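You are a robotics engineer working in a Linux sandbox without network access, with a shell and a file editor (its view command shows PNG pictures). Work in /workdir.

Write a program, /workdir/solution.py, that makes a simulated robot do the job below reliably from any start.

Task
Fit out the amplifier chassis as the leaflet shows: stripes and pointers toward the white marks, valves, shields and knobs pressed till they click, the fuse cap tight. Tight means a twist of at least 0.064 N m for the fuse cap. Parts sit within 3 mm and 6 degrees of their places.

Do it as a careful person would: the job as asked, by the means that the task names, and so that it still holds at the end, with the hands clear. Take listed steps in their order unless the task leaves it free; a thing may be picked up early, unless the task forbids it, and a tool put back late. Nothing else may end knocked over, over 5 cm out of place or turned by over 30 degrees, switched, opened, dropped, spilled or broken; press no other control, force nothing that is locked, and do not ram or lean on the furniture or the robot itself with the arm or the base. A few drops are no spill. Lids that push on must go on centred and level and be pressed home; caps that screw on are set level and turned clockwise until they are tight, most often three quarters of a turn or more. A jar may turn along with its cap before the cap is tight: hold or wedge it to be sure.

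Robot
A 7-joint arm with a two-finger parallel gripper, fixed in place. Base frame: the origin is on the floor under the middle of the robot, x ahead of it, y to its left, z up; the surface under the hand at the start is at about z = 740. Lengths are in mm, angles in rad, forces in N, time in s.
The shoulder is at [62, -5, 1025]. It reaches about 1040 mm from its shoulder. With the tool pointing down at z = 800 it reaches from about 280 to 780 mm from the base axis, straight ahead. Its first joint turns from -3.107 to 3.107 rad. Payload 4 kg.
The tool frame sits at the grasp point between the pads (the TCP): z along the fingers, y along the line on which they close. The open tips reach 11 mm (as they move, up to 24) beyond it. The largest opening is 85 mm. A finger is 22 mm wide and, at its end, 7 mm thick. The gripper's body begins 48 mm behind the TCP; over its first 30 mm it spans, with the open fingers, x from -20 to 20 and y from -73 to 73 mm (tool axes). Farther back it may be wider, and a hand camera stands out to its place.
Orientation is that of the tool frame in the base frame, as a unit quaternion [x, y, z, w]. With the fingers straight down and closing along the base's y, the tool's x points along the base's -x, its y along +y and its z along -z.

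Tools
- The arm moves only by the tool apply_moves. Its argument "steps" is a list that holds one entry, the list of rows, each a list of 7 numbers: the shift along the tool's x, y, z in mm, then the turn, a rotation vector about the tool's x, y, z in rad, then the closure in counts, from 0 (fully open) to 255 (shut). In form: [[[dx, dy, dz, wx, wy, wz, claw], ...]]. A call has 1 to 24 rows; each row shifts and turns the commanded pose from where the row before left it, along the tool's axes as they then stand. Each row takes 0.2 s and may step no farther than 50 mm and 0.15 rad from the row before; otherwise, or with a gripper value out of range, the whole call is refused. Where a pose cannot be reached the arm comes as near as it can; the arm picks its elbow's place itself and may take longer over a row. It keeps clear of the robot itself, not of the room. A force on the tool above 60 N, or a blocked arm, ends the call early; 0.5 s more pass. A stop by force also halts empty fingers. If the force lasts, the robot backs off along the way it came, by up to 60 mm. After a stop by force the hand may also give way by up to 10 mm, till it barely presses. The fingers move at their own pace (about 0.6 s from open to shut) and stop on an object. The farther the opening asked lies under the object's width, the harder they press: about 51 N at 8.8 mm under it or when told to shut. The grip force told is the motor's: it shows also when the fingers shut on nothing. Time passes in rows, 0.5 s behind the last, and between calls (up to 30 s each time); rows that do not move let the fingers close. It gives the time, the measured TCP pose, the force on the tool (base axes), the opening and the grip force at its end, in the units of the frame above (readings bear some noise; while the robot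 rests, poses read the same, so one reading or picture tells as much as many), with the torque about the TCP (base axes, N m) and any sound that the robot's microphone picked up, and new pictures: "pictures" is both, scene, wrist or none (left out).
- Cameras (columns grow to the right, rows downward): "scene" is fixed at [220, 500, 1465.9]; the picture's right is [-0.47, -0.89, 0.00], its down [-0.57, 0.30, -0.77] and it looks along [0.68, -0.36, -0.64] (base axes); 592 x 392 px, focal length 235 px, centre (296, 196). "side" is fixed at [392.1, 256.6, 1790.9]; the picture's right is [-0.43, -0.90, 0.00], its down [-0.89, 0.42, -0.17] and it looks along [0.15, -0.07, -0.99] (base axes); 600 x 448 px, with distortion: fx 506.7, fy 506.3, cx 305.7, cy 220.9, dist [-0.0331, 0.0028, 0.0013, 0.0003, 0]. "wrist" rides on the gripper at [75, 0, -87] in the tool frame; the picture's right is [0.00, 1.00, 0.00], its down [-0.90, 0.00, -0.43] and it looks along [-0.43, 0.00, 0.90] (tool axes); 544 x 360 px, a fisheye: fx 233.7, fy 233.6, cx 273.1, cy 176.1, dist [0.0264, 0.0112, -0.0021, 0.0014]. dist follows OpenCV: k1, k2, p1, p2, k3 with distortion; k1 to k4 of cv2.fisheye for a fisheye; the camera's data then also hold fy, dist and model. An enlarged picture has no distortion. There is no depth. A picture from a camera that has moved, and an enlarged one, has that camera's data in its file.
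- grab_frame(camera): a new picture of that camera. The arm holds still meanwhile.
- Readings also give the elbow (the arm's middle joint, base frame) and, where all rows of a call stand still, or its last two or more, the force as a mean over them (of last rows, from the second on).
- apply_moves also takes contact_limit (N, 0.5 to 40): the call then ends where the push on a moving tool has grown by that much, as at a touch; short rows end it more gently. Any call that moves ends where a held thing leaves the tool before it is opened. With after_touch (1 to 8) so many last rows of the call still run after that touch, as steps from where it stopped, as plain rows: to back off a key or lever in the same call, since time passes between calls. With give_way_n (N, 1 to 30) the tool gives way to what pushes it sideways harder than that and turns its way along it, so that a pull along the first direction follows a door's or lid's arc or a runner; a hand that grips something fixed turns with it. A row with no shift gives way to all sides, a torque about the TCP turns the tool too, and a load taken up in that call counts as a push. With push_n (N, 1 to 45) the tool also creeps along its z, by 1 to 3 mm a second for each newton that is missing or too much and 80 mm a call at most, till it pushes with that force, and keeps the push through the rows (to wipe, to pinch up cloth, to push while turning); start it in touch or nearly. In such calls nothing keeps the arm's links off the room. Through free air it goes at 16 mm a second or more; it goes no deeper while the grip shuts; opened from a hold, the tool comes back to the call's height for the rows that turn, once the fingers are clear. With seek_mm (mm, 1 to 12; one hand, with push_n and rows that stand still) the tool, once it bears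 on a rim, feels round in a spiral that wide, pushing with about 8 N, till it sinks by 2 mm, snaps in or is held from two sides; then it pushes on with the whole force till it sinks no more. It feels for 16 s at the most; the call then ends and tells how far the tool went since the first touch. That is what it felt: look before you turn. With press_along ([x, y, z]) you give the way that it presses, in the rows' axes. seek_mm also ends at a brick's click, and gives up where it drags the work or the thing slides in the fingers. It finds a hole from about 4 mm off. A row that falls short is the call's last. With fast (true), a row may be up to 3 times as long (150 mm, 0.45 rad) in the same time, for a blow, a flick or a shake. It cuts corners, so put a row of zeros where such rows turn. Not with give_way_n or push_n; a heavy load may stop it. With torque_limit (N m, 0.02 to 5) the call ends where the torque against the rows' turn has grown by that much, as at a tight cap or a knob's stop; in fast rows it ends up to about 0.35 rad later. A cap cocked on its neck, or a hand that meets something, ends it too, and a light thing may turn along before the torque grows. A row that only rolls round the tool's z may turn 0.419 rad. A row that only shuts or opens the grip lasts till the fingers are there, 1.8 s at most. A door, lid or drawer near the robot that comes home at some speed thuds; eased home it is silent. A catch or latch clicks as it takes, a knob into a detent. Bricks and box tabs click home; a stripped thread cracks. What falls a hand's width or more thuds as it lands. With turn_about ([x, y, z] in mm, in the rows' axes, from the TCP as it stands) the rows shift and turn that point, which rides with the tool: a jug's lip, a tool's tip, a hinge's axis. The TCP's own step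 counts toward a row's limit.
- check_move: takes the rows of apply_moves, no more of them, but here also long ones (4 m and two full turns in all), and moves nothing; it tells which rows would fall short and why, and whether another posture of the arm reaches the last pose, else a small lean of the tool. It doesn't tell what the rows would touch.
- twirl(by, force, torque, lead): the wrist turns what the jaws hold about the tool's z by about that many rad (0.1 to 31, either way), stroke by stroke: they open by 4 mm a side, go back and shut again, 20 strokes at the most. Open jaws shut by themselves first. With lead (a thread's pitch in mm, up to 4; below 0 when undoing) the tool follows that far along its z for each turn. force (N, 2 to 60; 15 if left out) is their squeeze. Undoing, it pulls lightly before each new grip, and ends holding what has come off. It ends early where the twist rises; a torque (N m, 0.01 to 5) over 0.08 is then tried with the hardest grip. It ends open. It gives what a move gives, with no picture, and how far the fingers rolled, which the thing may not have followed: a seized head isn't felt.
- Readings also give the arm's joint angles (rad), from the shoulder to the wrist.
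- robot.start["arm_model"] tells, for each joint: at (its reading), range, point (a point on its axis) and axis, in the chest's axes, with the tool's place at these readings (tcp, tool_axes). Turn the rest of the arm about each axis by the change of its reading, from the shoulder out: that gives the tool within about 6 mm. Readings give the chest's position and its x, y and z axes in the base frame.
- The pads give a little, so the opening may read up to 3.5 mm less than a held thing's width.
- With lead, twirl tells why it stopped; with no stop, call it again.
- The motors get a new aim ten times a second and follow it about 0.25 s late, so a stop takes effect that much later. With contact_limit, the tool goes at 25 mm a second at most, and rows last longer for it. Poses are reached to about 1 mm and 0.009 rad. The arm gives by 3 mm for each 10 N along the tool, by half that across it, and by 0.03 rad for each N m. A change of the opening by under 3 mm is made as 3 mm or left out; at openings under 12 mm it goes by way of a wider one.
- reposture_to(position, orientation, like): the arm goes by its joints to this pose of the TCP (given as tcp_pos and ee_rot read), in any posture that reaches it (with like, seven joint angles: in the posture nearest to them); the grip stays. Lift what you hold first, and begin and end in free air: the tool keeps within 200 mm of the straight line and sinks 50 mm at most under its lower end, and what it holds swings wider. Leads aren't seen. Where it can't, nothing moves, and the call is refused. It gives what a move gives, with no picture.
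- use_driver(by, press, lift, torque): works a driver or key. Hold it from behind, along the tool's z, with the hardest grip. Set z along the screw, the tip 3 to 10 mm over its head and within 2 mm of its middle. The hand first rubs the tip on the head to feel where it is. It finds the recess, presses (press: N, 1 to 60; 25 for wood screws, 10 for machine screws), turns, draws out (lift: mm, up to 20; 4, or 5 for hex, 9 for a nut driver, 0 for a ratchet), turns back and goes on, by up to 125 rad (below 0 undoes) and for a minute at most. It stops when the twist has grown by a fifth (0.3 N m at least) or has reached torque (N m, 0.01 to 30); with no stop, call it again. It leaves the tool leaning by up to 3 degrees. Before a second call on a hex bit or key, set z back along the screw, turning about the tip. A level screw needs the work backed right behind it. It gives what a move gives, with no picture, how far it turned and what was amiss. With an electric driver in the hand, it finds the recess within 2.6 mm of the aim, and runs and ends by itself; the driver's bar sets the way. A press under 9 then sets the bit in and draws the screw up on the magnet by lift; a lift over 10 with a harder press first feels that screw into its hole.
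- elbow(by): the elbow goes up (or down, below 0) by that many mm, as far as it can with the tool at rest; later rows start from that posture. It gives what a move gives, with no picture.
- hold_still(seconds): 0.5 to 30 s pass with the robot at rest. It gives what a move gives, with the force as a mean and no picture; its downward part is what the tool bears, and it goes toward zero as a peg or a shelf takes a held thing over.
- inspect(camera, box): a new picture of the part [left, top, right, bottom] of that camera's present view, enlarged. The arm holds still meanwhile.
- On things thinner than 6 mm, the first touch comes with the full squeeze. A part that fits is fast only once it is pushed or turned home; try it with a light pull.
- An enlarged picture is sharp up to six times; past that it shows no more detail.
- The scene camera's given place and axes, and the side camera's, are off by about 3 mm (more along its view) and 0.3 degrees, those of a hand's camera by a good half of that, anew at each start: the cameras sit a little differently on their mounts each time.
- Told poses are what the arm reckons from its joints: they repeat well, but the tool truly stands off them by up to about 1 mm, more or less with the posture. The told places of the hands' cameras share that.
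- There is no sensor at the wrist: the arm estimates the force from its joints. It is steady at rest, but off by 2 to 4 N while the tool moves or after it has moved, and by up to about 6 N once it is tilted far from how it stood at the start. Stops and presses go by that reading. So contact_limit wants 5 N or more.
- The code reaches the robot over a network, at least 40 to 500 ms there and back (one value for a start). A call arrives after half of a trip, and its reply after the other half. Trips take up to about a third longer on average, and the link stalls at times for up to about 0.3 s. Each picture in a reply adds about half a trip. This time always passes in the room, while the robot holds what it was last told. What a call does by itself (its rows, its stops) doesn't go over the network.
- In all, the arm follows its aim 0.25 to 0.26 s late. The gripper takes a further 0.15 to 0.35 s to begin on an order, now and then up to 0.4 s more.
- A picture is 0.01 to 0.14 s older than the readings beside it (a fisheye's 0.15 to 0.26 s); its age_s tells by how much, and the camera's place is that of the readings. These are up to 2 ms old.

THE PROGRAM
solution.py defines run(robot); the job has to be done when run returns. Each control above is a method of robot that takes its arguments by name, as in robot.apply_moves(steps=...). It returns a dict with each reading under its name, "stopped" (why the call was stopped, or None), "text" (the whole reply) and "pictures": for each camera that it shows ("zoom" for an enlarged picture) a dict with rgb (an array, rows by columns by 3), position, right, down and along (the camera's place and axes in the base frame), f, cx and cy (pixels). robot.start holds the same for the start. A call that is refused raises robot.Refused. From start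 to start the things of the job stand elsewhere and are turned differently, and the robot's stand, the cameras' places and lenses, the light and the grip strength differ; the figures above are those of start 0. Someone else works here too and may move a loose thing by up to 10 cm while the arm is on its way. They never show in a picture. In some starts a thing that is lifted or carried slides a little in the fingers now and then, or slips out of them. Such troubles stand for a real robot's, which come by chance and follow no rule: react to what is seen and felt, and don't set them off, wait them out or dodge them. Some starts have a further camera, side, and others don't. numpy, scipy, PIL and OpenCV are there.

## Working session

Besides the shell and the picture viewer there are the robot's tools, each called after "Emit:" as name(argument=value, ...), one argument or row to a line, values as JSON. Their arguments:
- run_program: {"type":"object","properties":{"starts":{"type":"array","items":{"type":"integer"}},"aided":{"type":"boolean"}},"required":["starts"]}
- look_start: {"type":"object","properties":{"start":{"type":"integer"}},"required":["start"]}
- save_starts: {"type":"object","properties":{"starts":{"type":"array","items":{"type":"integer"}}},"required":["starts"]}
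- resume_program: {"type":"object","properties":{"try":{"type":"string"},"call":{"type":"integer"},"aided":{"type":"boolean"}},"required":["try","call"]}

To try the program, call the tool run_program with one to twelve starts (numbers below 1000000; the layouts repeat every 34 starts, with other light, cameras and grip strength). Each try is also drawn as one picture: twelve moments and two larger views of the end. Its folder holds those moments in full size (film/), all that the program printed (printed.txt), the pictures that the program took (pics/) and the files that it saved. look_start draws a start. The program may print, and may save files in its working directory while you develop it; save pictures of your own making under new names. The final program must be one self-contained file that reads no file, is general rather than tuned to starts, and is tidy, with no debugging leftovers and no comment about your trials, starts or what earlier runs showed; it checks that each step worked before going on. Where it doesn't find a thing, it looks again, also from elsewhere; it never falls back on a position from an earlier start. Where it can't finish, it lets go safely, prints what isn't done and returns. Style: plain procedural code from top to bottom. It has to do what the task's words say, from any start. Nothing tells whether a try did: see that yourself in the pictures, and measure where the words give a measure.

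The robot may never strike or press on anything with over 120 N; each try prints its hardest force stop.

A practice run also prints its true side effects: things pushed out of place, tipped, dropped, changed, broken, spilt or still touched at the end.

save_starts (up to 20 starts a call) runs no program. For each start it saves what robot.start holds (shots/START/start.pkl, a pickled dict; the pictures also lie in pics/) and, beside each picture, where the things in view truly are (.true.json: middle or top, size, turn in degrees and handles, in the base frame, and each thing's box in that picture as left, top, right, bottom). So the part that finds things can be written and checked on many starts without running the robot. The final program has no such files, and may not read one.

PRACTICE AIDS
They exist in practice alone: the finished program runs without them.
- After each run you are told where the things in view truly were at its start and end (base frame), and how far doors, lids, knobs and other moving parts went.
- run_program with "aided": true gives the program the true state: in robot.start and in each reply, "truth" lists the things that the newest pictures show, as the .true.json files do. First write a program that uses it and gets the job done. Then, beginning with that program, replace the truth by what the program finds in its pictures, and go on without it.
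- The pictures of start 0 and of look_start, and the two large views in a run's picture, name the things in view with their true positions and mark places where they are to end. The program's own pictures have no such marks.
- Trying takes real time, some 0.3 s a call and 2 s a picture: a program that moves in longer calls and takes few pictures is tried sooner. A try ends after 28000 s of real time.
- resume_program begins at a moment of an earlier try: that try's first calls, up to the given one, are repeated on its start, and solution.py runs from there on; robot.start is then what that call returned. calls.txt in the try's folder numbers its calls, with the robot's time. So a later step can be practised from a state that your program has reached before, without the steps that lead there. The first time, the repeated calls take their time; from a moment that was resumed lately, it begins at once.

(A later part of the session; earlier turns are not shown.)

View /workdir/tmp/a.png

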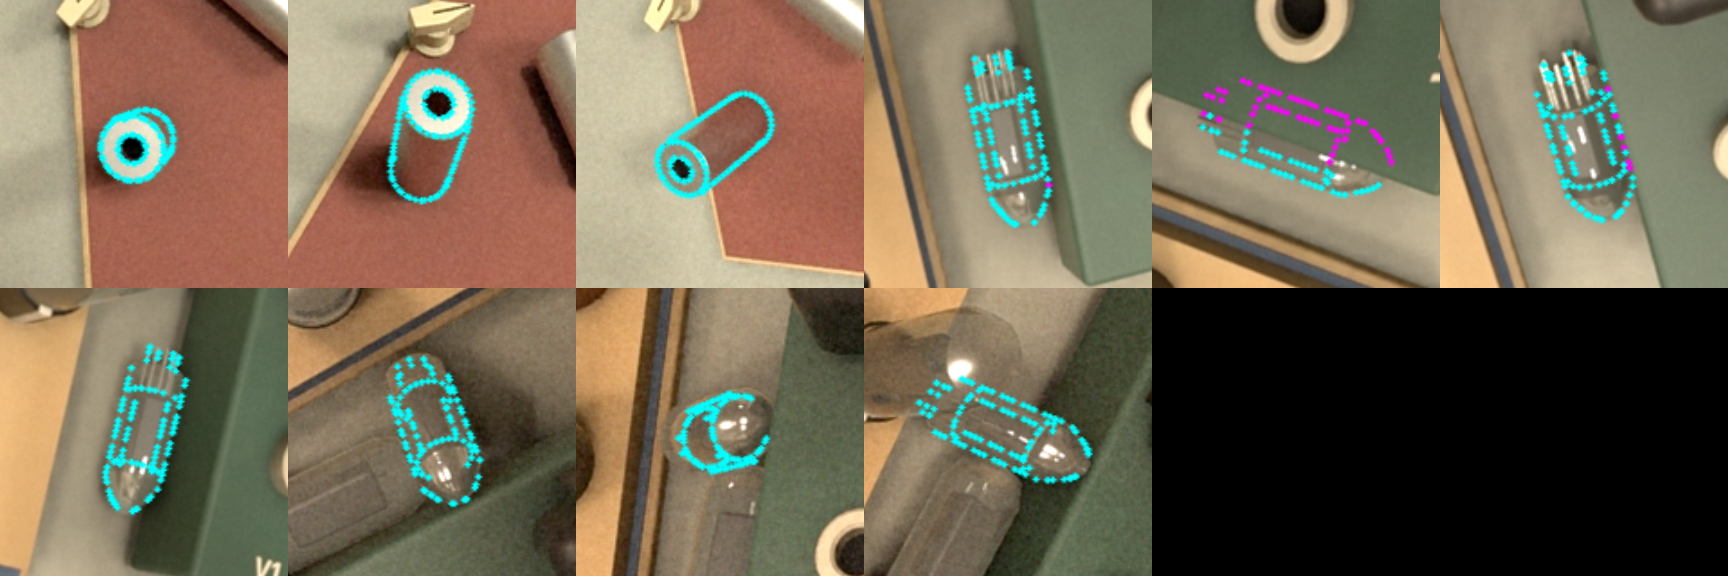

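```bash
cd /workdir; ls; wc -l src/*.py
```

```text
body.py
calib1.py
calib2.py
col.py
dev.py
ds.py
exp1.py
gather.py
lib0.py
mk.sh
off.py
pics
rect.py
runs
shape.py
shape2.py
sheet.py
shots
solution.py
src
start0
t1.py
t2.py
t3.py
t4.py
tmp
   75 src/a_head.py
  111 src/b_shapes.py
  167 src/b_views.py
  115 src/c_arm.py
  115 src/d_moves.py
   68 src/e_camera.py
  221 src/f_fit.py
  114 src/g_find.py
  986 total
```

```bash
cd /workdir; cat src/a_head.py src/b_shapes.py
```

```text
"""Fits out the amplifier chassis: big valves, small valves, shields, fuse, fuse cap, knobs.

Lengths are in mm, angles in rad, forces in N. A pose is a 4x4 matrix. A part's frame has its
origin under its foot, z along its axis, and its stripe or pointer toward -y.
"""
import cv2
import numpy as np
from scipy import ndimage, optimize
from scipy.spatial.transform import Rotation

X, Y, Z = np.eye(3)
DEG = np.pi / 180
state = {}


# ---------------------------------------------------------------- poses

def unit(v):
    v = np.asarray(v, float)
    return v / np.maximum(np.linalg.norm(v, axis=-1, keepdims=True), 1e-9)


def turn(vector):
    return Rotation.from_rotvec(np.array(vector, float)).as_matrix()


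def spin(angle, axis=Z):
    return turn(np.multiply.outer(angle, axis))


def pose(position=(0, 0, 0), axes=np.eye(3)):
    position, axes = np.asarray(position, float), np.asarray(axes, float)
    T = np.zeros(np.broadcast_shapes(position.shape[:-1], axes.shape[:-2]) + (4, 4))
    T[..., :3, :3], T[..., :3, 3], T[..., 3, 3] = axes, position, 1
    return T


def inverse(T):
    R = np.swapaxes(T[..., :3, :3], -1, -2)
    return pose(-(R @ T[..., :3, 3:])[..., 0], R)


def carry(T, points):
    """The points of a frame in the frame above it."""
    points = np.asarray(points, float)
    if points.ndim == 1:
        return T[..., :3, :3] @ points + T[..., :3, 3]
    return points @ np.swapaxes(T[..., :3, :3], -1, -2) + T[..., None, :3, 3]


def shifted(T, shift):
    return pose(T[..., :3, 3] + shift, T[..., :3, :3])


def axes_from(y, z):
    z = unit(z)
    x = unit(np.cross(y, z))
    return np.stack(np.broadcast_arrays(x, np.cross(z, x), z), -1)


def angle_between(a, b):
    return np.arccos(np.clip(np.sum(unit(a) * unit(b), -1), -1, 1))


def heading(angle):
    angle = np.asarray(angle, float)
    return np.stack([np.cos(angle), np.sin(angle), 0 * angle], -1)


def wrap(angle):
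    return (angle + np.pi) % (2 * np.pi) - np.pi


def grid(*ranges):
    return np.stack(np.meshgrid(*ranges, indexing='ij'), -1).reshape(-1, len(ranges)).astype(float)


# ---------------------------------------------------------------- what the things look like

def block(x0, x1, y0, y1, z0, z1):
    low, high = np.array([x0, y0, z0], float), np.array([x1, y1, z1], float)
    return pose((low + high) / 2), (high - low) / 2, False


def drum(radius, z0, z1, x=0, y=0):
    return pose([x, y, (z0 + z1) / 2]), np.array([radius, radius, (z1 - z0) / 2]), True


DECK = 46.0
BIG_SOCKETS = [(-63, 42), (-2, 42), (61, 42)]
SMALL_SOCKETS = [(-136, -35), (-80, -35), (-24, -35)]
SHAFTS = [(36, -35), (90, -35)]
HOLDER = (143, -35)
BIG_HOLES = [(33, 68), (33, 0), (-33, 68)]
SMALL_HOLES = [(-33, 0), (33, -68), (-33, -68)]
FUSE_BLOCK = (-33, -80)
SHEET = pose(axes=spin(60.5 * DEG, X))

SOLIDS = {
    'rectifier': [drum(10.5, 0, 10), drum(16, 10, 33), drum(17, 33, 50), drum(19.5, 50, 80), drum(14, 80, 103)],
    'power': [drum(10.5, 0, 10), drum(16, 10, 32), drum(14.5, 32, 88)],
    'preamp': [drum(6.5, 0, 7), drum(10.5, 7, 53), drum(6, 53, 61)],
    'shield': [drum(13.5, 0, 65)],
    'fuse': [drum(3.15, 0, 32)],
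    'cap': [drum(9.5, 0, 18)],
    'knob': [drum(10.5, 0, 3.1), drum(7.8, 3, 12.5), block(-4.7, 4.7, -3.8, 11.9, 12.5, 20), block(-2.2, 2.2, -11, -3, 3, 20)]
            + [(pose([1.8 * side, -10.6, 11.5], spin(-17.5 * side * DEG)), np.array([0.7, 7, 8.4]), False) for side in (1, -1)],
    'chassis': [block(-170, 170, -85, 85, -DECK, 0), block(-167, -107, 10, 74, 0, 52), block(107, 167, 10, 74, 0, 52)]
               + [drum(17, 0, 12, *at) for at in BIG_SOCKETS] + [drum(11.8, 0, 8, *at) for at in SMALL_SOCKETS]
               + [drum(3, 0, 14, *at) for at in SHAFTS] + [drum(9, 0, 14, *HOLDER), drum(6, 14, 20, *HOLDER)],
    'rack': [block(-67.5, 67.5, -105, 105, 0, 8), block(-60, 60, -95, 95, 0, 20)],
    'board': [block(-67.5, 67.5, -115, 115, 0, 8), block(-45.5, -20.5, -92.5, -67.5, 8, 18)],
    'leaflet': [(SHEET @ pose([0, 156, -6]), np.array([214, 158, 10]), False), block(-214, 214, 75, 200, 0, 130),
                block(-214, 214, 140, 200, 0, 250), block(-800, 800, 185, 290, 0, 230)],
}


def solids_of(thing):
    shapes = thing.get('solids') or SOLIDS[thing['kind']]
    return [(thing['pose'] @ T, half, is_round) for T, half, is_round in shapes]


def scene_solids(*left_out):
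    """The table and everything known to be on it."""
    solids = [block(-2000, 2000, -2000, 2000, 0, state['table'])]
    for thing in state['things']:
        if thing['pose'] is not None and not any(thing is other for other in left_out + (state['held'],)):
            solids += solids_of(thing)
    return solids


def distance(points, solid):
    """Signed distance of points from a box or a cylinder."""
    T, half, is_round = solid
    x, y, z = np.moveaxis(abs((points - T[:3, 3]) @ T[:3, :3]), -1, 0)
    if is_round:
        x, z = np.hypot(x, y) - half[0], z - half[2]
        return np.hypot(np.maximum(x, 0), np.maximum(z, 0)) + np.minimum(np.maximum(x, z), 0)
    x, y, z = x - half[0], y - half[1], z - half[2]
    outside = np.sqrt(np.maximum(x, 0) ** 2 + np.maximum(y, 0) ** 2 + np.maximum(z, 0) ** 2)
    return outside + np.minimum(np.maximum(np.maximum(x, y), z), 0)


def first_hit(origins, rays, solids, shrink=0.0):
    """How far the rays go till they enter a solid."""
    nearest = np.full(rays.shape[:-1], np.inf)
    for T, half, is_round in solids:
        o, d, half = (origins - T[:3, 3]) @ T[:3, :3], rays @ T[:3, :3] + 1e-9, half - shrink
        enter, leave = (-np.sign(d) * half - o) / d, (np.sign(d) * half - o) / d
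        if is_round:
            a, b = d[..., 0] ** 2 + d[..., 1] ** 2, o[..., 0] * d[..., 0] + o[..., 1] * d[..., 1]
            root = np.sqrt(np.maximum(b * b - a * (o[..., 0] ** 2 + o[..., 1] ** 2 - half[0] ** 2), 0))
            enter[..., 0] = enter[..., 1] = (-b - root) / a
            leave[..., 0] = leave[..., 1] = (-b + root) / a
        enter, leave = np.maximum(enter.max(-1), 0), leave.min(-1)
        nearest = np.where(leave > enter, np.minimum(nearest, enter), nearest)
    return nearest


def clearance(frames, centres, radii, solids, enough=30.0, worst=-3.0):
    """For each frame, the least gap between spheres that ride on it and the solids."""
    gaps = np.full(len(frames), enough)
    cells = np.unique(np.round(centres / 45), axis=0, return_inverse=True)[1].ravel()
    for cell in range(cells.max() + 1):
        own, size = centres[cells == cell], radii[cells == cell]
        middle = own.mean(0)
        extent = (np.linalg.norm(own - middle, axis=1) + size).max()
        middles = carry(frames, middle)
        for solid in solids:
            near = np.flatnonzero((distance(middles, solid) - extent < gaps) & (gaps > worst))
            if len(near):
                gaps[near] = np.minimum(gaps[near], (distance(carry(frames[near], own), solid) - size).min(1))
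    return gaps


def skin(kind):
    """Points on the surface of a part."""
    points = []
    for T, half, is_round in SOLIDS[kind]:
        levels = np.linspace(-1, 1, int(half[2] / 4) + 2)
        if is_round:
            ring = grid(np.arange(16) * np.pi / 8, levels)
            points.append(carry(T, (heading(ring[:, 0]) + ring[:, 1:] * Z) * half))
        else:
            points.append(carry(T, grid((-1, 1), (-1, 1), levels) * half))
    return np.vstack(points)
```

```bash
cd /workdir; cat src/b_views.py src/c_arm.py
```

```text
# ---------------------------------------------------------------- the things' edges and colours

def line(a, b, gap=1.0):
    """Samples of a straight edge: place, direction, surface normal (zero at a crease or mark) and length."""
    a, b = np.array(a, float), np.array(b, float)
    length = np.linalg.norm(b - a)
    n = int(np.ceil(length / gap))
    return np.c_[a + (np.arange(n)[:, None] + 0.5) / n * (b - a), np.tile([*unit(b - a), 0, 0, 0, length / n], (n, 1))]


def loop(corners, z, gap=1.0):
    return np.vstack([line((*a, z), (*b, z), gap) for a, b in zip(corners, corners[1:] + corners[:1])])


def oblong(x, y, z, gap=4.0, at=(0, 0)):
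    return loop([(at[0] + i * x, at[1] + j * y) for i, j in ((-1, -1), (1, -1), (1, 1), (-1, 1))], z, gap)


def ring(radius, z, x=0, y=0):
    n = int(np.clip(radius * 6, 20, 60))
    out = heading(np.arange(n) * 2 * np.pi / n)
    return np.c_[radius * out + (x, y, z), np.cross(Z, out), 0 * out, np.full(n, 2 * np.pi * radius / n)]


def lathe(*profile, x=0, y=0):
    """Samples of a turned surface; those on its silhouette count as edges."""
    samples = []
    for (r0, z0), (r1, z1) in zip(profile, profile[1:]):
        for out in heading(np.arange(72) * 5 * DEG):
            side = line(r0 * out + (x, y, z0), r1 * out + (x, y, z1), 2.0)
            side[:, 6:9] = np.cross(np.cross(Z, out), side[0, 3:6])
            samples.append(side)
    return np.vstack(samples)


def on_sheet(samples):
    """Samples laid out on the leaflet's page, as the page leans."""
    samples = np.vstack(samples)
    samples[:, :3], samples[:, 3:6] = carry(SHEET, samples[:, :3]), carry(SHEET, samples[:, 3:6])
    return samples


def pins(radius, z):
    return np.vstack([line(radius * out, radius * out + z * Z) for out in heading(np.arange(7) * 2 * np.pi / 7)])


def triangle(x, apex, base):
    return loop([(x, apex), (x - 5.15, base), (x + 5.15, base)], 0)


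def patch(tint, xs, ys, z):
    """Samples of a flat coloured area: place, normal and tint."""
    return np.array([[x, y, z, 0, 0, 1, list(TINTS).index(tint)] for x, y in grid(xs, ys)])


def band(tint, radii, levels, facing=None, x=0, y=0):
    """Samples of a coloured wall, or of a disc that faces up (1) or down (-1)."""
    return np.array([[*(r * heading(a) + (x, y, z)), *(facing * Z if facing else heading(a)), list(TINTS).index(tint)]
                     for r, z, a in grid(radii, levels, np.arange(12) * 30 * DEG)])


# redness, blueness and brightness against the table (as logarithms), and how far each may stray
TINTS = {
    'black': ((0.06, -0.03, -1.35), (0.12, 0.15, 0.5)),
    'brown': ((0.45, -0.43, -0.85), (0.12, 0.13, 0.5)),
    'glass': ((0.0, 0.01, -0.45), (0.06, 0.07, 0.35)),
    'steel': ((0.04, -0.01, 0.0), (0.08, 0.08, 0.6)),
    'red': ((1.2, -0.18, -0.75), (0.25, 0.17, 0.5)),
    'bore': ((1.6, 0.0, -2.0), (0.3, 0.25, 0.45)),
    'cream': ((0.1, -0.2, 0.15), (0.05, 0.065, 0.6)),
    'ceramic': ((0.03, -0.04, 0.4), (0.06, 0.07, 0.4)),
    'green': ((-0.23, -0.04, -0.5), (0.07, 0.06, 0.55)),
    'wood': ((0.18, -0.24, 0.0), (0.045, 0.05, 0.45)),
    'felt': ((0.55, -0.05, -0.6), (0.08, 0.07, 0.5)),
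    'teal': ((-0.6, 0.1, -0.5), (0.2, 0.1, 0.6)),
    'dark print': ((-0.1, -0.03, -1.1), (0.1, 0.08, 0.45)),
    'table': ((0, 0, -0.1), (0.04, 0.04, 0.3)),
    'paper': ((0.03, 0.0, 0.1), (0.06, 0.06, 0.4)),
}
BLADE = [(4.7, 11.9), (-4.7, 11.9), (-4.7, -3.8), (0, -18.6), (4.7, -3.8)]

EDGES = {
    'rectifier': [pins(8.5, 10), lathe((15.7, 10.5), (15.7, 32)), ring(15.7, 10.5), ring(15.7, 32.5),
                  lathe((14.4, 36), (19.2, 62), (19.2, 71.5), (13.3, 86), (11.5, 98), (6, 102))],
    'power': [pins(8.5, 10), lathe((15.7, 11), (15.7, 32)), ring(15.7, 10.8), ring(15.7, 32.4),
              lathe((14.3, 32), (14.3, 77), (11, 85.5), (0, 88))],
    'preamp': [pins(5.9, 7), lathe((10.4, 8), (10.4, 49.5), (6.2, 57.3), (2.3, 60.8)), lathe((6.1, 18), (6.1, 42)),
               ring(9.1, 16.7), ring(9.1, 43.6)],
    'shield': [lathe((13.7, 0), (13.7, 64)), ring(13.4, 0), ring(12.3, 0), ring(12.9, 64.6), ring(5.75, 65.1)],
    'fuse': [lathe((3.15, 0), (3.15, 32))] + [ring(3.15, z) for z in (0, 6, 26, 32)],
    'cap': [lathe((9.15, 0), (9.15, 17)), ring(8.9, 0), ring(6.5, 0), ring(9.1, 17.4)],
    'knob': [lathe((10.5, 0), (10.5, 3)), lathe((7.8, 5), (7.8, 12)), ring(10.5, 0.1), ring(10.5, 3.1), ring(7.8, 5),
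             ring(3.1, 0.1), loop(BLADE, 19.9), loop(BLADE, 12.5), line((0, -18.6, 3), (0, -18.6, 20)),
             line((0, -2, 20.3), (0, -17, 20.3)), line((0, -2, 20.3), (0, -17, 20.3))]
            + [line((3.4 * side, -7.2, 3.1), (0, -18.6, 3.1)) for side in (1, -1)]
            + [line((4.7 * side, 11.9, 12.5), (4.7 * side, 11.9, 20)) for side in (1, -1)],
    'chassis': [ring(r, 10.4, *at) for at in BIG_SOCKETS for r in (17, 10.05)]
               + [ring(r, 6.5, *at) for at in SMALL_SOCKETS for r in (11.76, 6.65)]
               + [triangle(x, 22.16, 11.9) for x, _ in BIG_SOCKETS] + [triangle(x, -56.76, -67) for x, _ in SHAFTS]
               + [oblong(169.4, 84.5, -1.9) * ([1] * 9 + [0.3])],
    'rack': [oblong(60.1, 95.2, 19.5), oblong(67, 104.8, 6), oblong(63.4, 100.9, 7.5)]
            + [ring(13.2, 19.5, *at) for at in BIG_HOLES] + [ring(6.9, 19.5, *at) for at in SMALL_HOLES],
    'board': [oblong(67, 114.5, 6), oblong(63.4, 110.9, 7.5), oblong(12.3, 12.3, 17.5, 1.5, FUSE_BLOCK)],
    'leaflet': [on_sheet([oblong(211, 152, 0, 6, (0, 156)), oblong(60, 30, 0, 6, (134.4, 49.3)), oblong(200, 44, 0, 6, (0, 143.5)),
                          oblong(68, 131, 0, 6, (0, 145))])],
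}
COLOURS = {
    'rectifier': [band('brown', [16.5], (13, 19, 25, 31))],
    'power': [band('black', [16], (13, 18, 24, 29)), band('glass', [14.5], [55])],
    'preamp': [band('glass', [10.5], (12, 22, 32, 42))],
    'shield': [band('steel', [13.5], (6, 24, 41, 59)), band('black', (2, 4), [65], 1), band('steel', [10], [65], 1)],
    'fuse': [band('steel', [3.15], (3, 16, 29))],
    'cap': [band('red', [9.5], (3, 8, 14)), band('red', (3, 7), [18], 1), band('bore', (2, 4.5), [0], -1)],
    'knob': [band('cream', [7], (6, 10)), band('cream', [9.5], [2]), band('cream', [6.5], [0], -1), band('cream', [8.2], [3.5], 1),
             patch('cream', (-2.5, 2.5), (-4, 0, 4, 9), 20), patch('black', [0], (-4, -8, -12, -15), 20)],
    'chassis': [patch('green', (-155, -108, -52, 5, 63, 120), (-72, -15), 0), patch('green', (-90, -32, 30, 90), [72], 0),
                patch('black', (-137, 137), (25, 42, 60), 52)]
               + [band('ceramic', [13.5], [12], 1, *at)[::3] for at in BIG_SOCKETS]
               + [band('ceramic', [9.2], [8], 1, *at)[::3] for at in SMALL_SOCKETS],
    'rack': [patch('wood', (-54, 0, 54), (-88, -34, 34, 88), 20)],
    'board': [patch('felt', (-55, 0, 55), (-104, -50, 0, 50, 104), 8), patch('wood', (-41, -25), (-88, -72), 18)],
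    'leaflet': [on_sheet([patch('paper', (-120, 0, 110), (92, 182, 262), 0), patch('paper', (100, 150, 190), [292], 0),
                          patch('dark print', (95, 135, 175), (28, 53), 0), patch('dark print', (-160, -120), [218], 0),
                          patch('dark print', (-30, 25), [45], 0)])],
}
AROUND = unit(np.c_[heading(np.arange(600) * 2.39996)[:, :2] * np.sqrt(1 - np.linspace(-1, 1, 600) ** 2)[:, None],
                    np.linspace(-1, 1, 600)])


def middle_of(kind):
    return carry(SHEET, [0, 150, 0]) if kind == 'leaflet' else np.array([0, 0, LENGTH.get(kind, 0) / 2])


def aspects(kind):
    """For each way of looking at a thing: evenly spread samples of the edges and of the colours that show."""
    if kind not in state['aspects']:
        edges, colours, tables = np.vstack(EDGES[kind]), np.vstack(COLOURS[kind]), ([], [])
        far, count = (250, 96) if kind in LENGTH else (450, 400)
        for way in AROUND:
            rays = unit(middle_of(kind) + far * way - edges[:, :3])
            weight = edges[:, 9] * np.linalg.norm(np.cross(edges[:, 3:6], rays), axis=1)
            weight *= abs(np.sum(edges[:, 6:9] * rays, 1)) <= 2.5 * DEG * np.hypot(rays[:, 0], rays[:, 1])
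            shown = np.flatnonzero(weight)
            weight[shown] *= np.isinf(first_hit(edges[shown, :3], rays[shown], OPAQUE[kind], 0.4))
            tables[0].append(edges[spread(weight, count), :6])
            rays = np.tile(way, (len(colours), 1))
            weight = np.maximum(colours[:, 3:6] @ way - 0.2, 0) * np.isinf(first_hit(colours[:, :3], rays, OPAQUE[kind], 0.4))
            tables[1].append(colours[spread(weight, count // 4)][:, [0, 1, 2, 6]])
        state['aspects'][kind] = [np.array(table, np.float32) for table in tables]
    return state['aspects'][kind]


def spread(weight, count):
    total = np.cumsum(weight + 1e-9)
    return np.searchsorted(total, (np.arange(count) + 0.5) / count * total[-1])


LENGTH = dict(rectifier=103, power=88, preamp=61, shield=65, fuse=32, cap=18, knob=20)
OPAQUE = dict(SOLIDS,
              rectifier=[drum(8.5, 0, 10), drum(15.7, 10.5, 32.5), drum(14, 34, 80), drum(10, 80, 98)],
              power=[drum(8.5, 0, 10), drum(15.7, 11, 32.4), drum(14.3, 32, 77), drum(10, 77, 85)],
              preamp=[drum(5.9, 0, 42), drum(9, 16.7, 17.8), drum(9, 42.5, 43.6), drum(6, 44, 57)],
              cap=[drum(9.1, 0, 17.4)], shield=[drum(13.3, 0, 64.6)],
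              chassis=[block(-168, 168, -83, 83, -DECK, -2)] + SOLIDS['chassis'][1:3],
              rack=[block(-66, 66, -104, 104, 0, 6), block(-60, 60, -95, 95, 0, 19.5)], board=SOLIDS['board'][1:], leaflet=[])


# ---------------------------------------------------------------- the arm's and the hand's shape

UPPER_ARM, FOREARM, HAND = 420.8, 314.4, 309.5
JOINT_LIMIT = np.array([3.05, 2.2, 3.05, 2.53, 3.05, 2.04, 3.05])
JOINT_AXES = (Z, Y, -Z, Y, -Z, Y, -Z)
TOOL_AXES = np.diag([-1.0, -1.0, 1.0])


def arm_shape(joints):
    """Tool pose, elbow and wrist for joint angles."""
    joints = np.atleast_2d(joints)
    R, frames = np.eye(3), []
    for i, axis in enumerate(JOINT_AXES):
        R = R @ spin(joints[:, i], axis)
        frames.append(R)
    elbow = state['shoulder'] + UPPER_ARM * frames[2][:, :, 2]
    wrist = elbow + FOREARM * frames[4][:, :, 2]
    return pose(wrist + HAND * R[:, :, 2], R @ TOOL_AXES), elbow, wrist


def arm_joints(tools, swivel, flip):
    """Joint angles for tool poses, and how far (rad) they stay from limits and from a stretched arm."""
    w = tools[:, :3, 3] - HAND * tools[:, :3, 2] - state['shoulder']
    bend = (np.sum(w * w, 1) - UPPER_ARM ** 2 - FOREARM ** 2) / (2 * UPPER_ARM * FOREARM)
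    q4 = np.arccos(np.clip(bend, -1, 1))
    q3 = swivel + 0 * q4
    ahead, aside = FOREARM * np.sin(q4) * np.cos(q3), -FOREARM * np.sin(q4) * np.sin(q3)
    spare = w[:, 0] ** 2 + w[:, 1] ** 2 - aside ** 2
    out = np.sqrt(np.maximum(spare, 1))
    q2 = np.arctan2(out, w[:, 2]) - np.arctan2(ahead, UPPER_ARM + FOREARM * np.cos(q4))
    q1 = wrap(np.arctan2(w[:, 1], w[:, 0]) - np.arctan2(aside, out))
    R = spin(q1) @ spin(q2, Y) @ spin(-q3) @ spin(q4, Y)
    M = np.swapaxes(R, 1, 2) @ tools[:, :3, :3] @ TOOL_AXES
    q6 = flip * np.arccos(np.clip(M[:, 2, 2], -1, 1))
    q5 = -np.arctan2(flip * M[:, 1, 2], flip * M[:, 0, 2])
    q7 = -np.arctan2(flip * M[:, 2, 1], -flip * M[:, 2, 0])
    joints = np.stack([q1, q2, q3, q4, q5, q6, q7], 1)
    slack = np.minimum((JOINT_LIMIT - abs(joints)).min(1), q4 - 0.2)
    return joints, np.minimum(np.minimum(slack, abs(q6) - 0.1), (out - 120) / 300)


def tip_reach(width):
    """How far the finger tips reach beyond the TCP."""
    return np.sqrt(57.5 ** 2 - (width / 2 - 5.7) ** 2) - 33


def hand_spheres(width):
    """Centres and radii of spheres that cover the hand, and which of them are the finger ends."""
    half, tip = width / 2, tip_reach(width)
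    across = np.linspace(-10.5, 10.5, 5)
    ends = [(x, half + y, tip - z, 0.5) for x in across for y, z in ((0.5, 0.5), (6.5, 0.5), (0.5, 8), (0.5, 17))]
    ends += [(x, half + 10, tip - z, 3.5) for x in (-7, 0, 7) for z in (10.5, 18, 26, 33)]
    ends += [(x, half + 3.5, tip - z, 3.5) for x in (-7.5, 7.5) for z in (4, 11, 18, 25, 33)]
    spring, pivot = np.array([13.2, -77.5]), np.array([half + 7.5, tip - 44.5])
    knuckle, swing = pivot + (18, -6.5), 0.8 * (1 - width / 85)
    driver = np.array([30.6 + 32 * np.cos(swing - 0.19), -83.5 + 32 * np.sin(swing - 0.19)])
    links = [(x, *(pivot + t * (spring - pivot)), 6) for x in (-13.5, 0, 13.5) for t in (0, 0.17, 0.34, 0.55)]
    links += [(x, *(pivot + knuckle) / 2, 6) for x in (-7.5, 7.5)]
    links += [(x, *(knuckle + t * (driver - knuckle)), 7.5) for x in (-7, 7) for t in np.linspace(0, 1, 6)]
    links += [(x, 11, -58, 10) for x in (-9, 9)] + [(0, 23, -68, 19), (0, 38, -80, 15), (52, 24, -151, 25)]
    links += [(x, 10, z, 9) for x, z in ((74, -96), (90, -103), (80, -111))]
    body = [(0, 0, z, 41) for z in (-110, -135, -165, -200, -235)]
    body += [(0, 0, -85, 27), (52, 0, -115, 13), (52, 0, -151, 25), (0, 0, -270, 50), (0, 0, -310, 58)]
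    side = np.array(ends + links)
    spheres = np.vstack([side, side * (1, -1, 1, 1), body])
    is_end = np.r_[np.tile(np.arange(len(side)) < len(ends), 2), np.zeros(len(body), bool)]
    return spheres[:, :3], spheres[:, 3], is_end


def finger_solids(width):
    half, tip = width / 2, tip_reach(width)
    return [block(-x, x, *sorted(side * (half + np.array(ys))), tip - far, tip - near) for side in (1, -1)
            for x, ys, near, far in ((11.5, (-0.3, 8), -0.5, 38), (11.5, (5, 15), 6, 45), (20, (-2, 32), 37, 70))]


def load_spheres(width):
    """The hand together with the part in it."""
    centres, radii, _ = hand_spheres(width)
    if state['held'] is not None:
        points = carry(state['grip'], skin(state['held']['kind']))
        centres, radii = np.vstack([centres, points]), np.r_[radii, np.zeros(len(points))]
    return centres, radii


def arm_clearance(joints, solids):
    """The least gap between the arm's links and the solids, and between the hand and the arm's own column."""
    tools, elbow, wrist = arm_shape(joints)
    t = np.linspace(0, 1, 7)[:, None, None]
    links = np.concatenate([elbow + t * (wrist - elbow), elbow + 0.6 * t * (state['shoulder'] - elbow)])
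    gaps = np.min([distance(links, solid).min(0) for solid in solids], 0) - 58
    column = drum(60, 0, state['shoulder'][2] + 70, *state['shoulder'][:2])
    return np.minimum(gaps, distance(wrist + t * (tools[:, :3, 3] - wrist), column).min(0) - 110)


def best_joints(tools, solids, rise=0.0, near=None):
    """For each tool pose the best posture that also reaches it raised by rise, and that posture's merit.

    The merit is 0 at best and -inf where there is no such posture.
    """
    best, merit = np.zeros((len(tools), 7)), np.full(len(tools), -np.inf)
    for swivel, flip in grid((0, 0.45, -0.45, 0.9, -0.9), (1, -1)):
        joints, slack = arm_joints(tools, swivel, flip)
        if rise:
            raised, spare = arm_joints(shifted(tools, rise * Z), swivel, flip)
            slack = np.where(abs(raised - joints).max(1) < 0.9, np.minimum(slack, spare), -1)
        score = -0.6 * abs(swivel) - 4 * np.maximum(0.3 - slack, 0)
        if near is not None:
            score = score - 0.15 * abs(joints - near).sum(1)
        better = np.flatnonzero((slack > 0.06) & (score > merit))
        if len(better):
            better = better[arm_clearance(joints[better], solids) > 12]
            best[better], merit[better] = joints[better], score[better]
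    return best, merit
```

```bash
cd /workdir; cat src/d_moves.py src/e_camera.py
```

```text
# ---------------------------------------------------------------- moving

def take_in(reply):
    state['reply'] = reply
    state['tool'] = pose(reply['tcp_pos'], Rotation.from_quat(reply['ee_rot']).as_matrix())
    return reply


def counts(width):
    return float(np.interp(-width, [-85.1, -64.0, -41.7, -21.6, 0], [0, 65, 130, 190, 255]))


def send(rows, **options):
    rows = [[float(v) for v in row] + [round(counts(state['opening']))] for row in rows]
    return take_in(state['robot'].apply_moves(steps=[rows], **options))


def move(target, step=30.0, swing=0.12, **options):
    """Goes along a straight line, in rows of the given length."""
    start = state['tool']
    way = target[:3, 3] - start[:3, 3]
    twist = Rotation.from_matrix(start[:3, :3].T @ target[:3, :3]).as_rotvec()
    n = max(1, int(np.ceil(max(np.linalg.norm(way) / step, np.linalg.norm(twist) / swing))))
    rows = [[*(start[:3, :3] @ turn(twist * i / n)).T @ way / n, *twist / n] for i in range(n)]
    for first in range(0, n, 24):
        reply = send(rows[first:first + 24], **options)
        if reply['stopped']:
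            break
    return reply


def set_fingers(width):
    state['opening'] = width
    return send([[0] * 6])


def joints_now():
    return np.array(state['reply']['joint angles'])


def way_clearance(a, b, spheres, solids):
    path = a + np.linspace(0, 1, int(abs(b - a).max() / 0.025) + 2)[:, None] * (b - a)
    return np.minimum(clearance(arm_shape(path)[0], *spheres, solids), arm_clearance(path, solids))


def raised_joints(joints, rise):
    """The posture with the wrist that much higher, and drawn in where the arm is too short for it."""
    tool, _, wrist = arm_shape(joints)
    reach = wrist[0] + rise * Z - state['shoulder']
    longest = max(715, np.linalg.norm(wrist[0] - state['shoulder']))
    flat = np.hypot(reach[0], reach[1])
    pull = min(0, np.sqrt(max(longest ** 2 - reach[2] ** 2, 0)) - flat)
    raised = joints.copy()
    tool = shifted(tool, rise * Z + pull * unit(reach * (1, 1, 0)))
    options = [arm_joints(tool, joints[2], flip)[0][0] for flip in (1, -1)]
    option = min(options, key=lambda q: abs(q - joints).sum())
    raised[:4] = option[:4]
    if abs(option - joints).max() < 1.2:
        raised = option
    return np.clip(raised, 0.03 - JOINT_LIMIT, JOINT_LIMIT - 0.03)


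def plan_way(goal):
    """Postures that lead to the goal through free air, or None."""
    spheres, solids, start = load_spheres(state['reply']['gripper_width']), scene_solids(), joints_now()
    need = min(22.0, *(way_clearance(q, q, spheres, solids)[0] - 2 for q in (start, goal)))
    routes = [[start, goal]]
    for rise in (50, 110, 190, 300, 420):
        up, over = raised_joints(start, rise), raised_joints(goal, rise)
        routes += [[start, up, goal], [start, over, goal], [start, up, over, goal]]
    for route in routes:
        for a, b in zip(route, route[1:]):
            gaps = way_clearance(a, b, spheres, solids)
            t = np.linspace(0, 1, len(gaps))
            afar = np.minimum(*(abs(a + t[:, None] * (b - a) - end).max(1) for end in (start, goal)))
            if (gaps < np.minimum(need + 40 * afar, 22)).any():
                break
        else:
            return route
    return None


def travel(target, joints):
    """Takes the tool through free air to a pose, in the given posture. Tells whether it got there."""
    route = plan_way(joints)
    if route is None:
        return False
    stops = []
    for a, b in zip(route, route[1:]):
        n = int(abs((b - a) * (1, 1, 0.7, 1, 0.7, 1, 0.3)).max() / 1.3) + 1
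        stops += [a + (b - a) * (i + 1) / n for i in range(n)]
    for stop in stops:
        T = target if stop is stops[-1] else arm_shape(stop)[0][0]
        try:
            take_in(state['robot'].reposture_to(position=T[:3, 3].tolist(), like=stop.tolist(),
                                                orientation=Rotation.from_matrix(T[:3, :3]).as_quat().tolist()))
        except state['robot'].Refused:
            return False
    return np.linalg.norm(state['tool'][:3, 3] - target[:3, 3]) < 6


def travel_to_any(tools, merit, rise=0.0, margin=15.0):
    """Goes to the best of these tool poses that can be reached. Tells which one, or None."""
    solids = scene_solids()
    joints, ease = best_joints(tools, solids, rise, joints_now())
    merit = merit + ease
    order = np.argsort(-merit)[:np.isfinite(merit).sum()]
    if len(order):
        order = order[clearance(tools[order], *load_spheres(state['reply']['gripper_width']), solids) > margin]
    for i in order[:6]:
        if travel(tools[i], joints[i]):
            return i
    return None


# ---------------------------------------------------------------- taking pictures

def camera_pose(picture):
    u, _, v = np.linalg.svd(np.stack([picture['right'], picture['down'], picture['along']], 1))
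    return pose(picture['position'], u @ v)


def project(view, points):
    local = (points - view['camera'][:3, 3]) @ view['camera'][:3, :3]
    return local[..., :2] / np.maximum(local[..., 2:], 1) * view['f'] + view['centre']


def snap(point, size):
    """An enlarged picture from the hand's camera, about size mm across at the point."""
    lens = state['lens']
    local = carry(inverse(state['tool'] @ state['eye']), point)
    off = angle_between(local, Z)
    off *= 1 + sum(k * off ** (2 * i + 2) for i, k in enumerate(lens['dist']))
    middle = lens['f'] * off * unit(local[:2]) + (lens['cx'], lens['cy'])
    half = max(lens['f'] * np.arctan(size / 2 / np.linalg.norm(local)), 25)
    limit = np.array(lens['rgb'].shape[1::-1])
    middle = np.clip(middle, 10, limit - 10)
    box = np.r_[np.maximum(middle - half, 0), np.minimum(middle + half, limit)]
    picture = state['robot'].inspect(camera='wrist', box=[int(v) for v in box])['pictures']['zoom']
    return make_view(picture, state['reply']['gripper_width'])


def make_view(picture, width):
    told = camera_pose(picture)
    view = dict(told=told, tool=told @ inverse(state['eye']), camera=told @ state['eye_fix'], width=width,
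                f=picture['f'], centre=np.array([picture['cx'], picture['cy']]), rgb=picture['rgb'].astype(np.float32))
    return view


def hidden(points, eyes, solids, first=1.0):
    """Which points are behind a solid, seen from the eyes."""
    steps = np.array([0, 1, 2, 3.5, 5, 7, 10, 14, 19, 25, 32, 40, 50, 62, 76, 92, 110]) + first
    way = eyes - points
    steps = np.minimum(steps[:, None, None], np.linalg.norm(way, axis=-1, keepdims=True))
    samples = points + steps * unit(way)
    middle = samples.reshape(-1, 3).mean(0)
    extent = np.linalg.norm(samples - middle, axis=-1).max()
    behind = np.zeros(samples.shape[1], bool)
    for solid in solids:
        if distance(middle, solid) < extent:
            behind |= distance(samples, solid).min(0) < -0.6
    return behind


def look(point, toward, far, size, subject=None):
    """Puts the camera about that far from the point, in about that direction, and takes a picture; or None."""
    toward = unit(toward)
    frame = axes_from(Y if abs(toward[1]) < 0.9 else X, toward)
    options = grid((1, 1.25, 1.6), (0, 1, 2, 3, 4), np.arange(12) * 30 * DEG, np.array([-6, 6, 16]) * DEG, (-0.3, 0, 0.3))
    scale, side, roll, pitch, skew = options.T
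    rays = unit(toward + 0.25 * (side > 0)[:, None] * heading(side * np.pi / 2) @ frame.T)
    R = axes_from(heading(roll) @ frame.T, -rays) @ spin(skew, X) @ spin(pitch, Y)
    tools = pose(point + (far * scale)[:, None] * rays - R @ state['eye'][:3, 3], R)
    merit = -4 * (scale - 1) - 0.9 * (side > 0) - abs(skew) - abs(pitch - 6 * DEG)
    if subject is not None:
        spots, others = carry(subject['pose'], skin(subject['kind'])[::5]), scene_solids(subject)[1:]
        for way in range(5):
            merit[side == way] -= 3 * hidden(spots, point + far * rays[side == way][0], others, 4).mean()
    if travel_to_any(tools, merit) is None:
        return None
    return snap(point, size)
```

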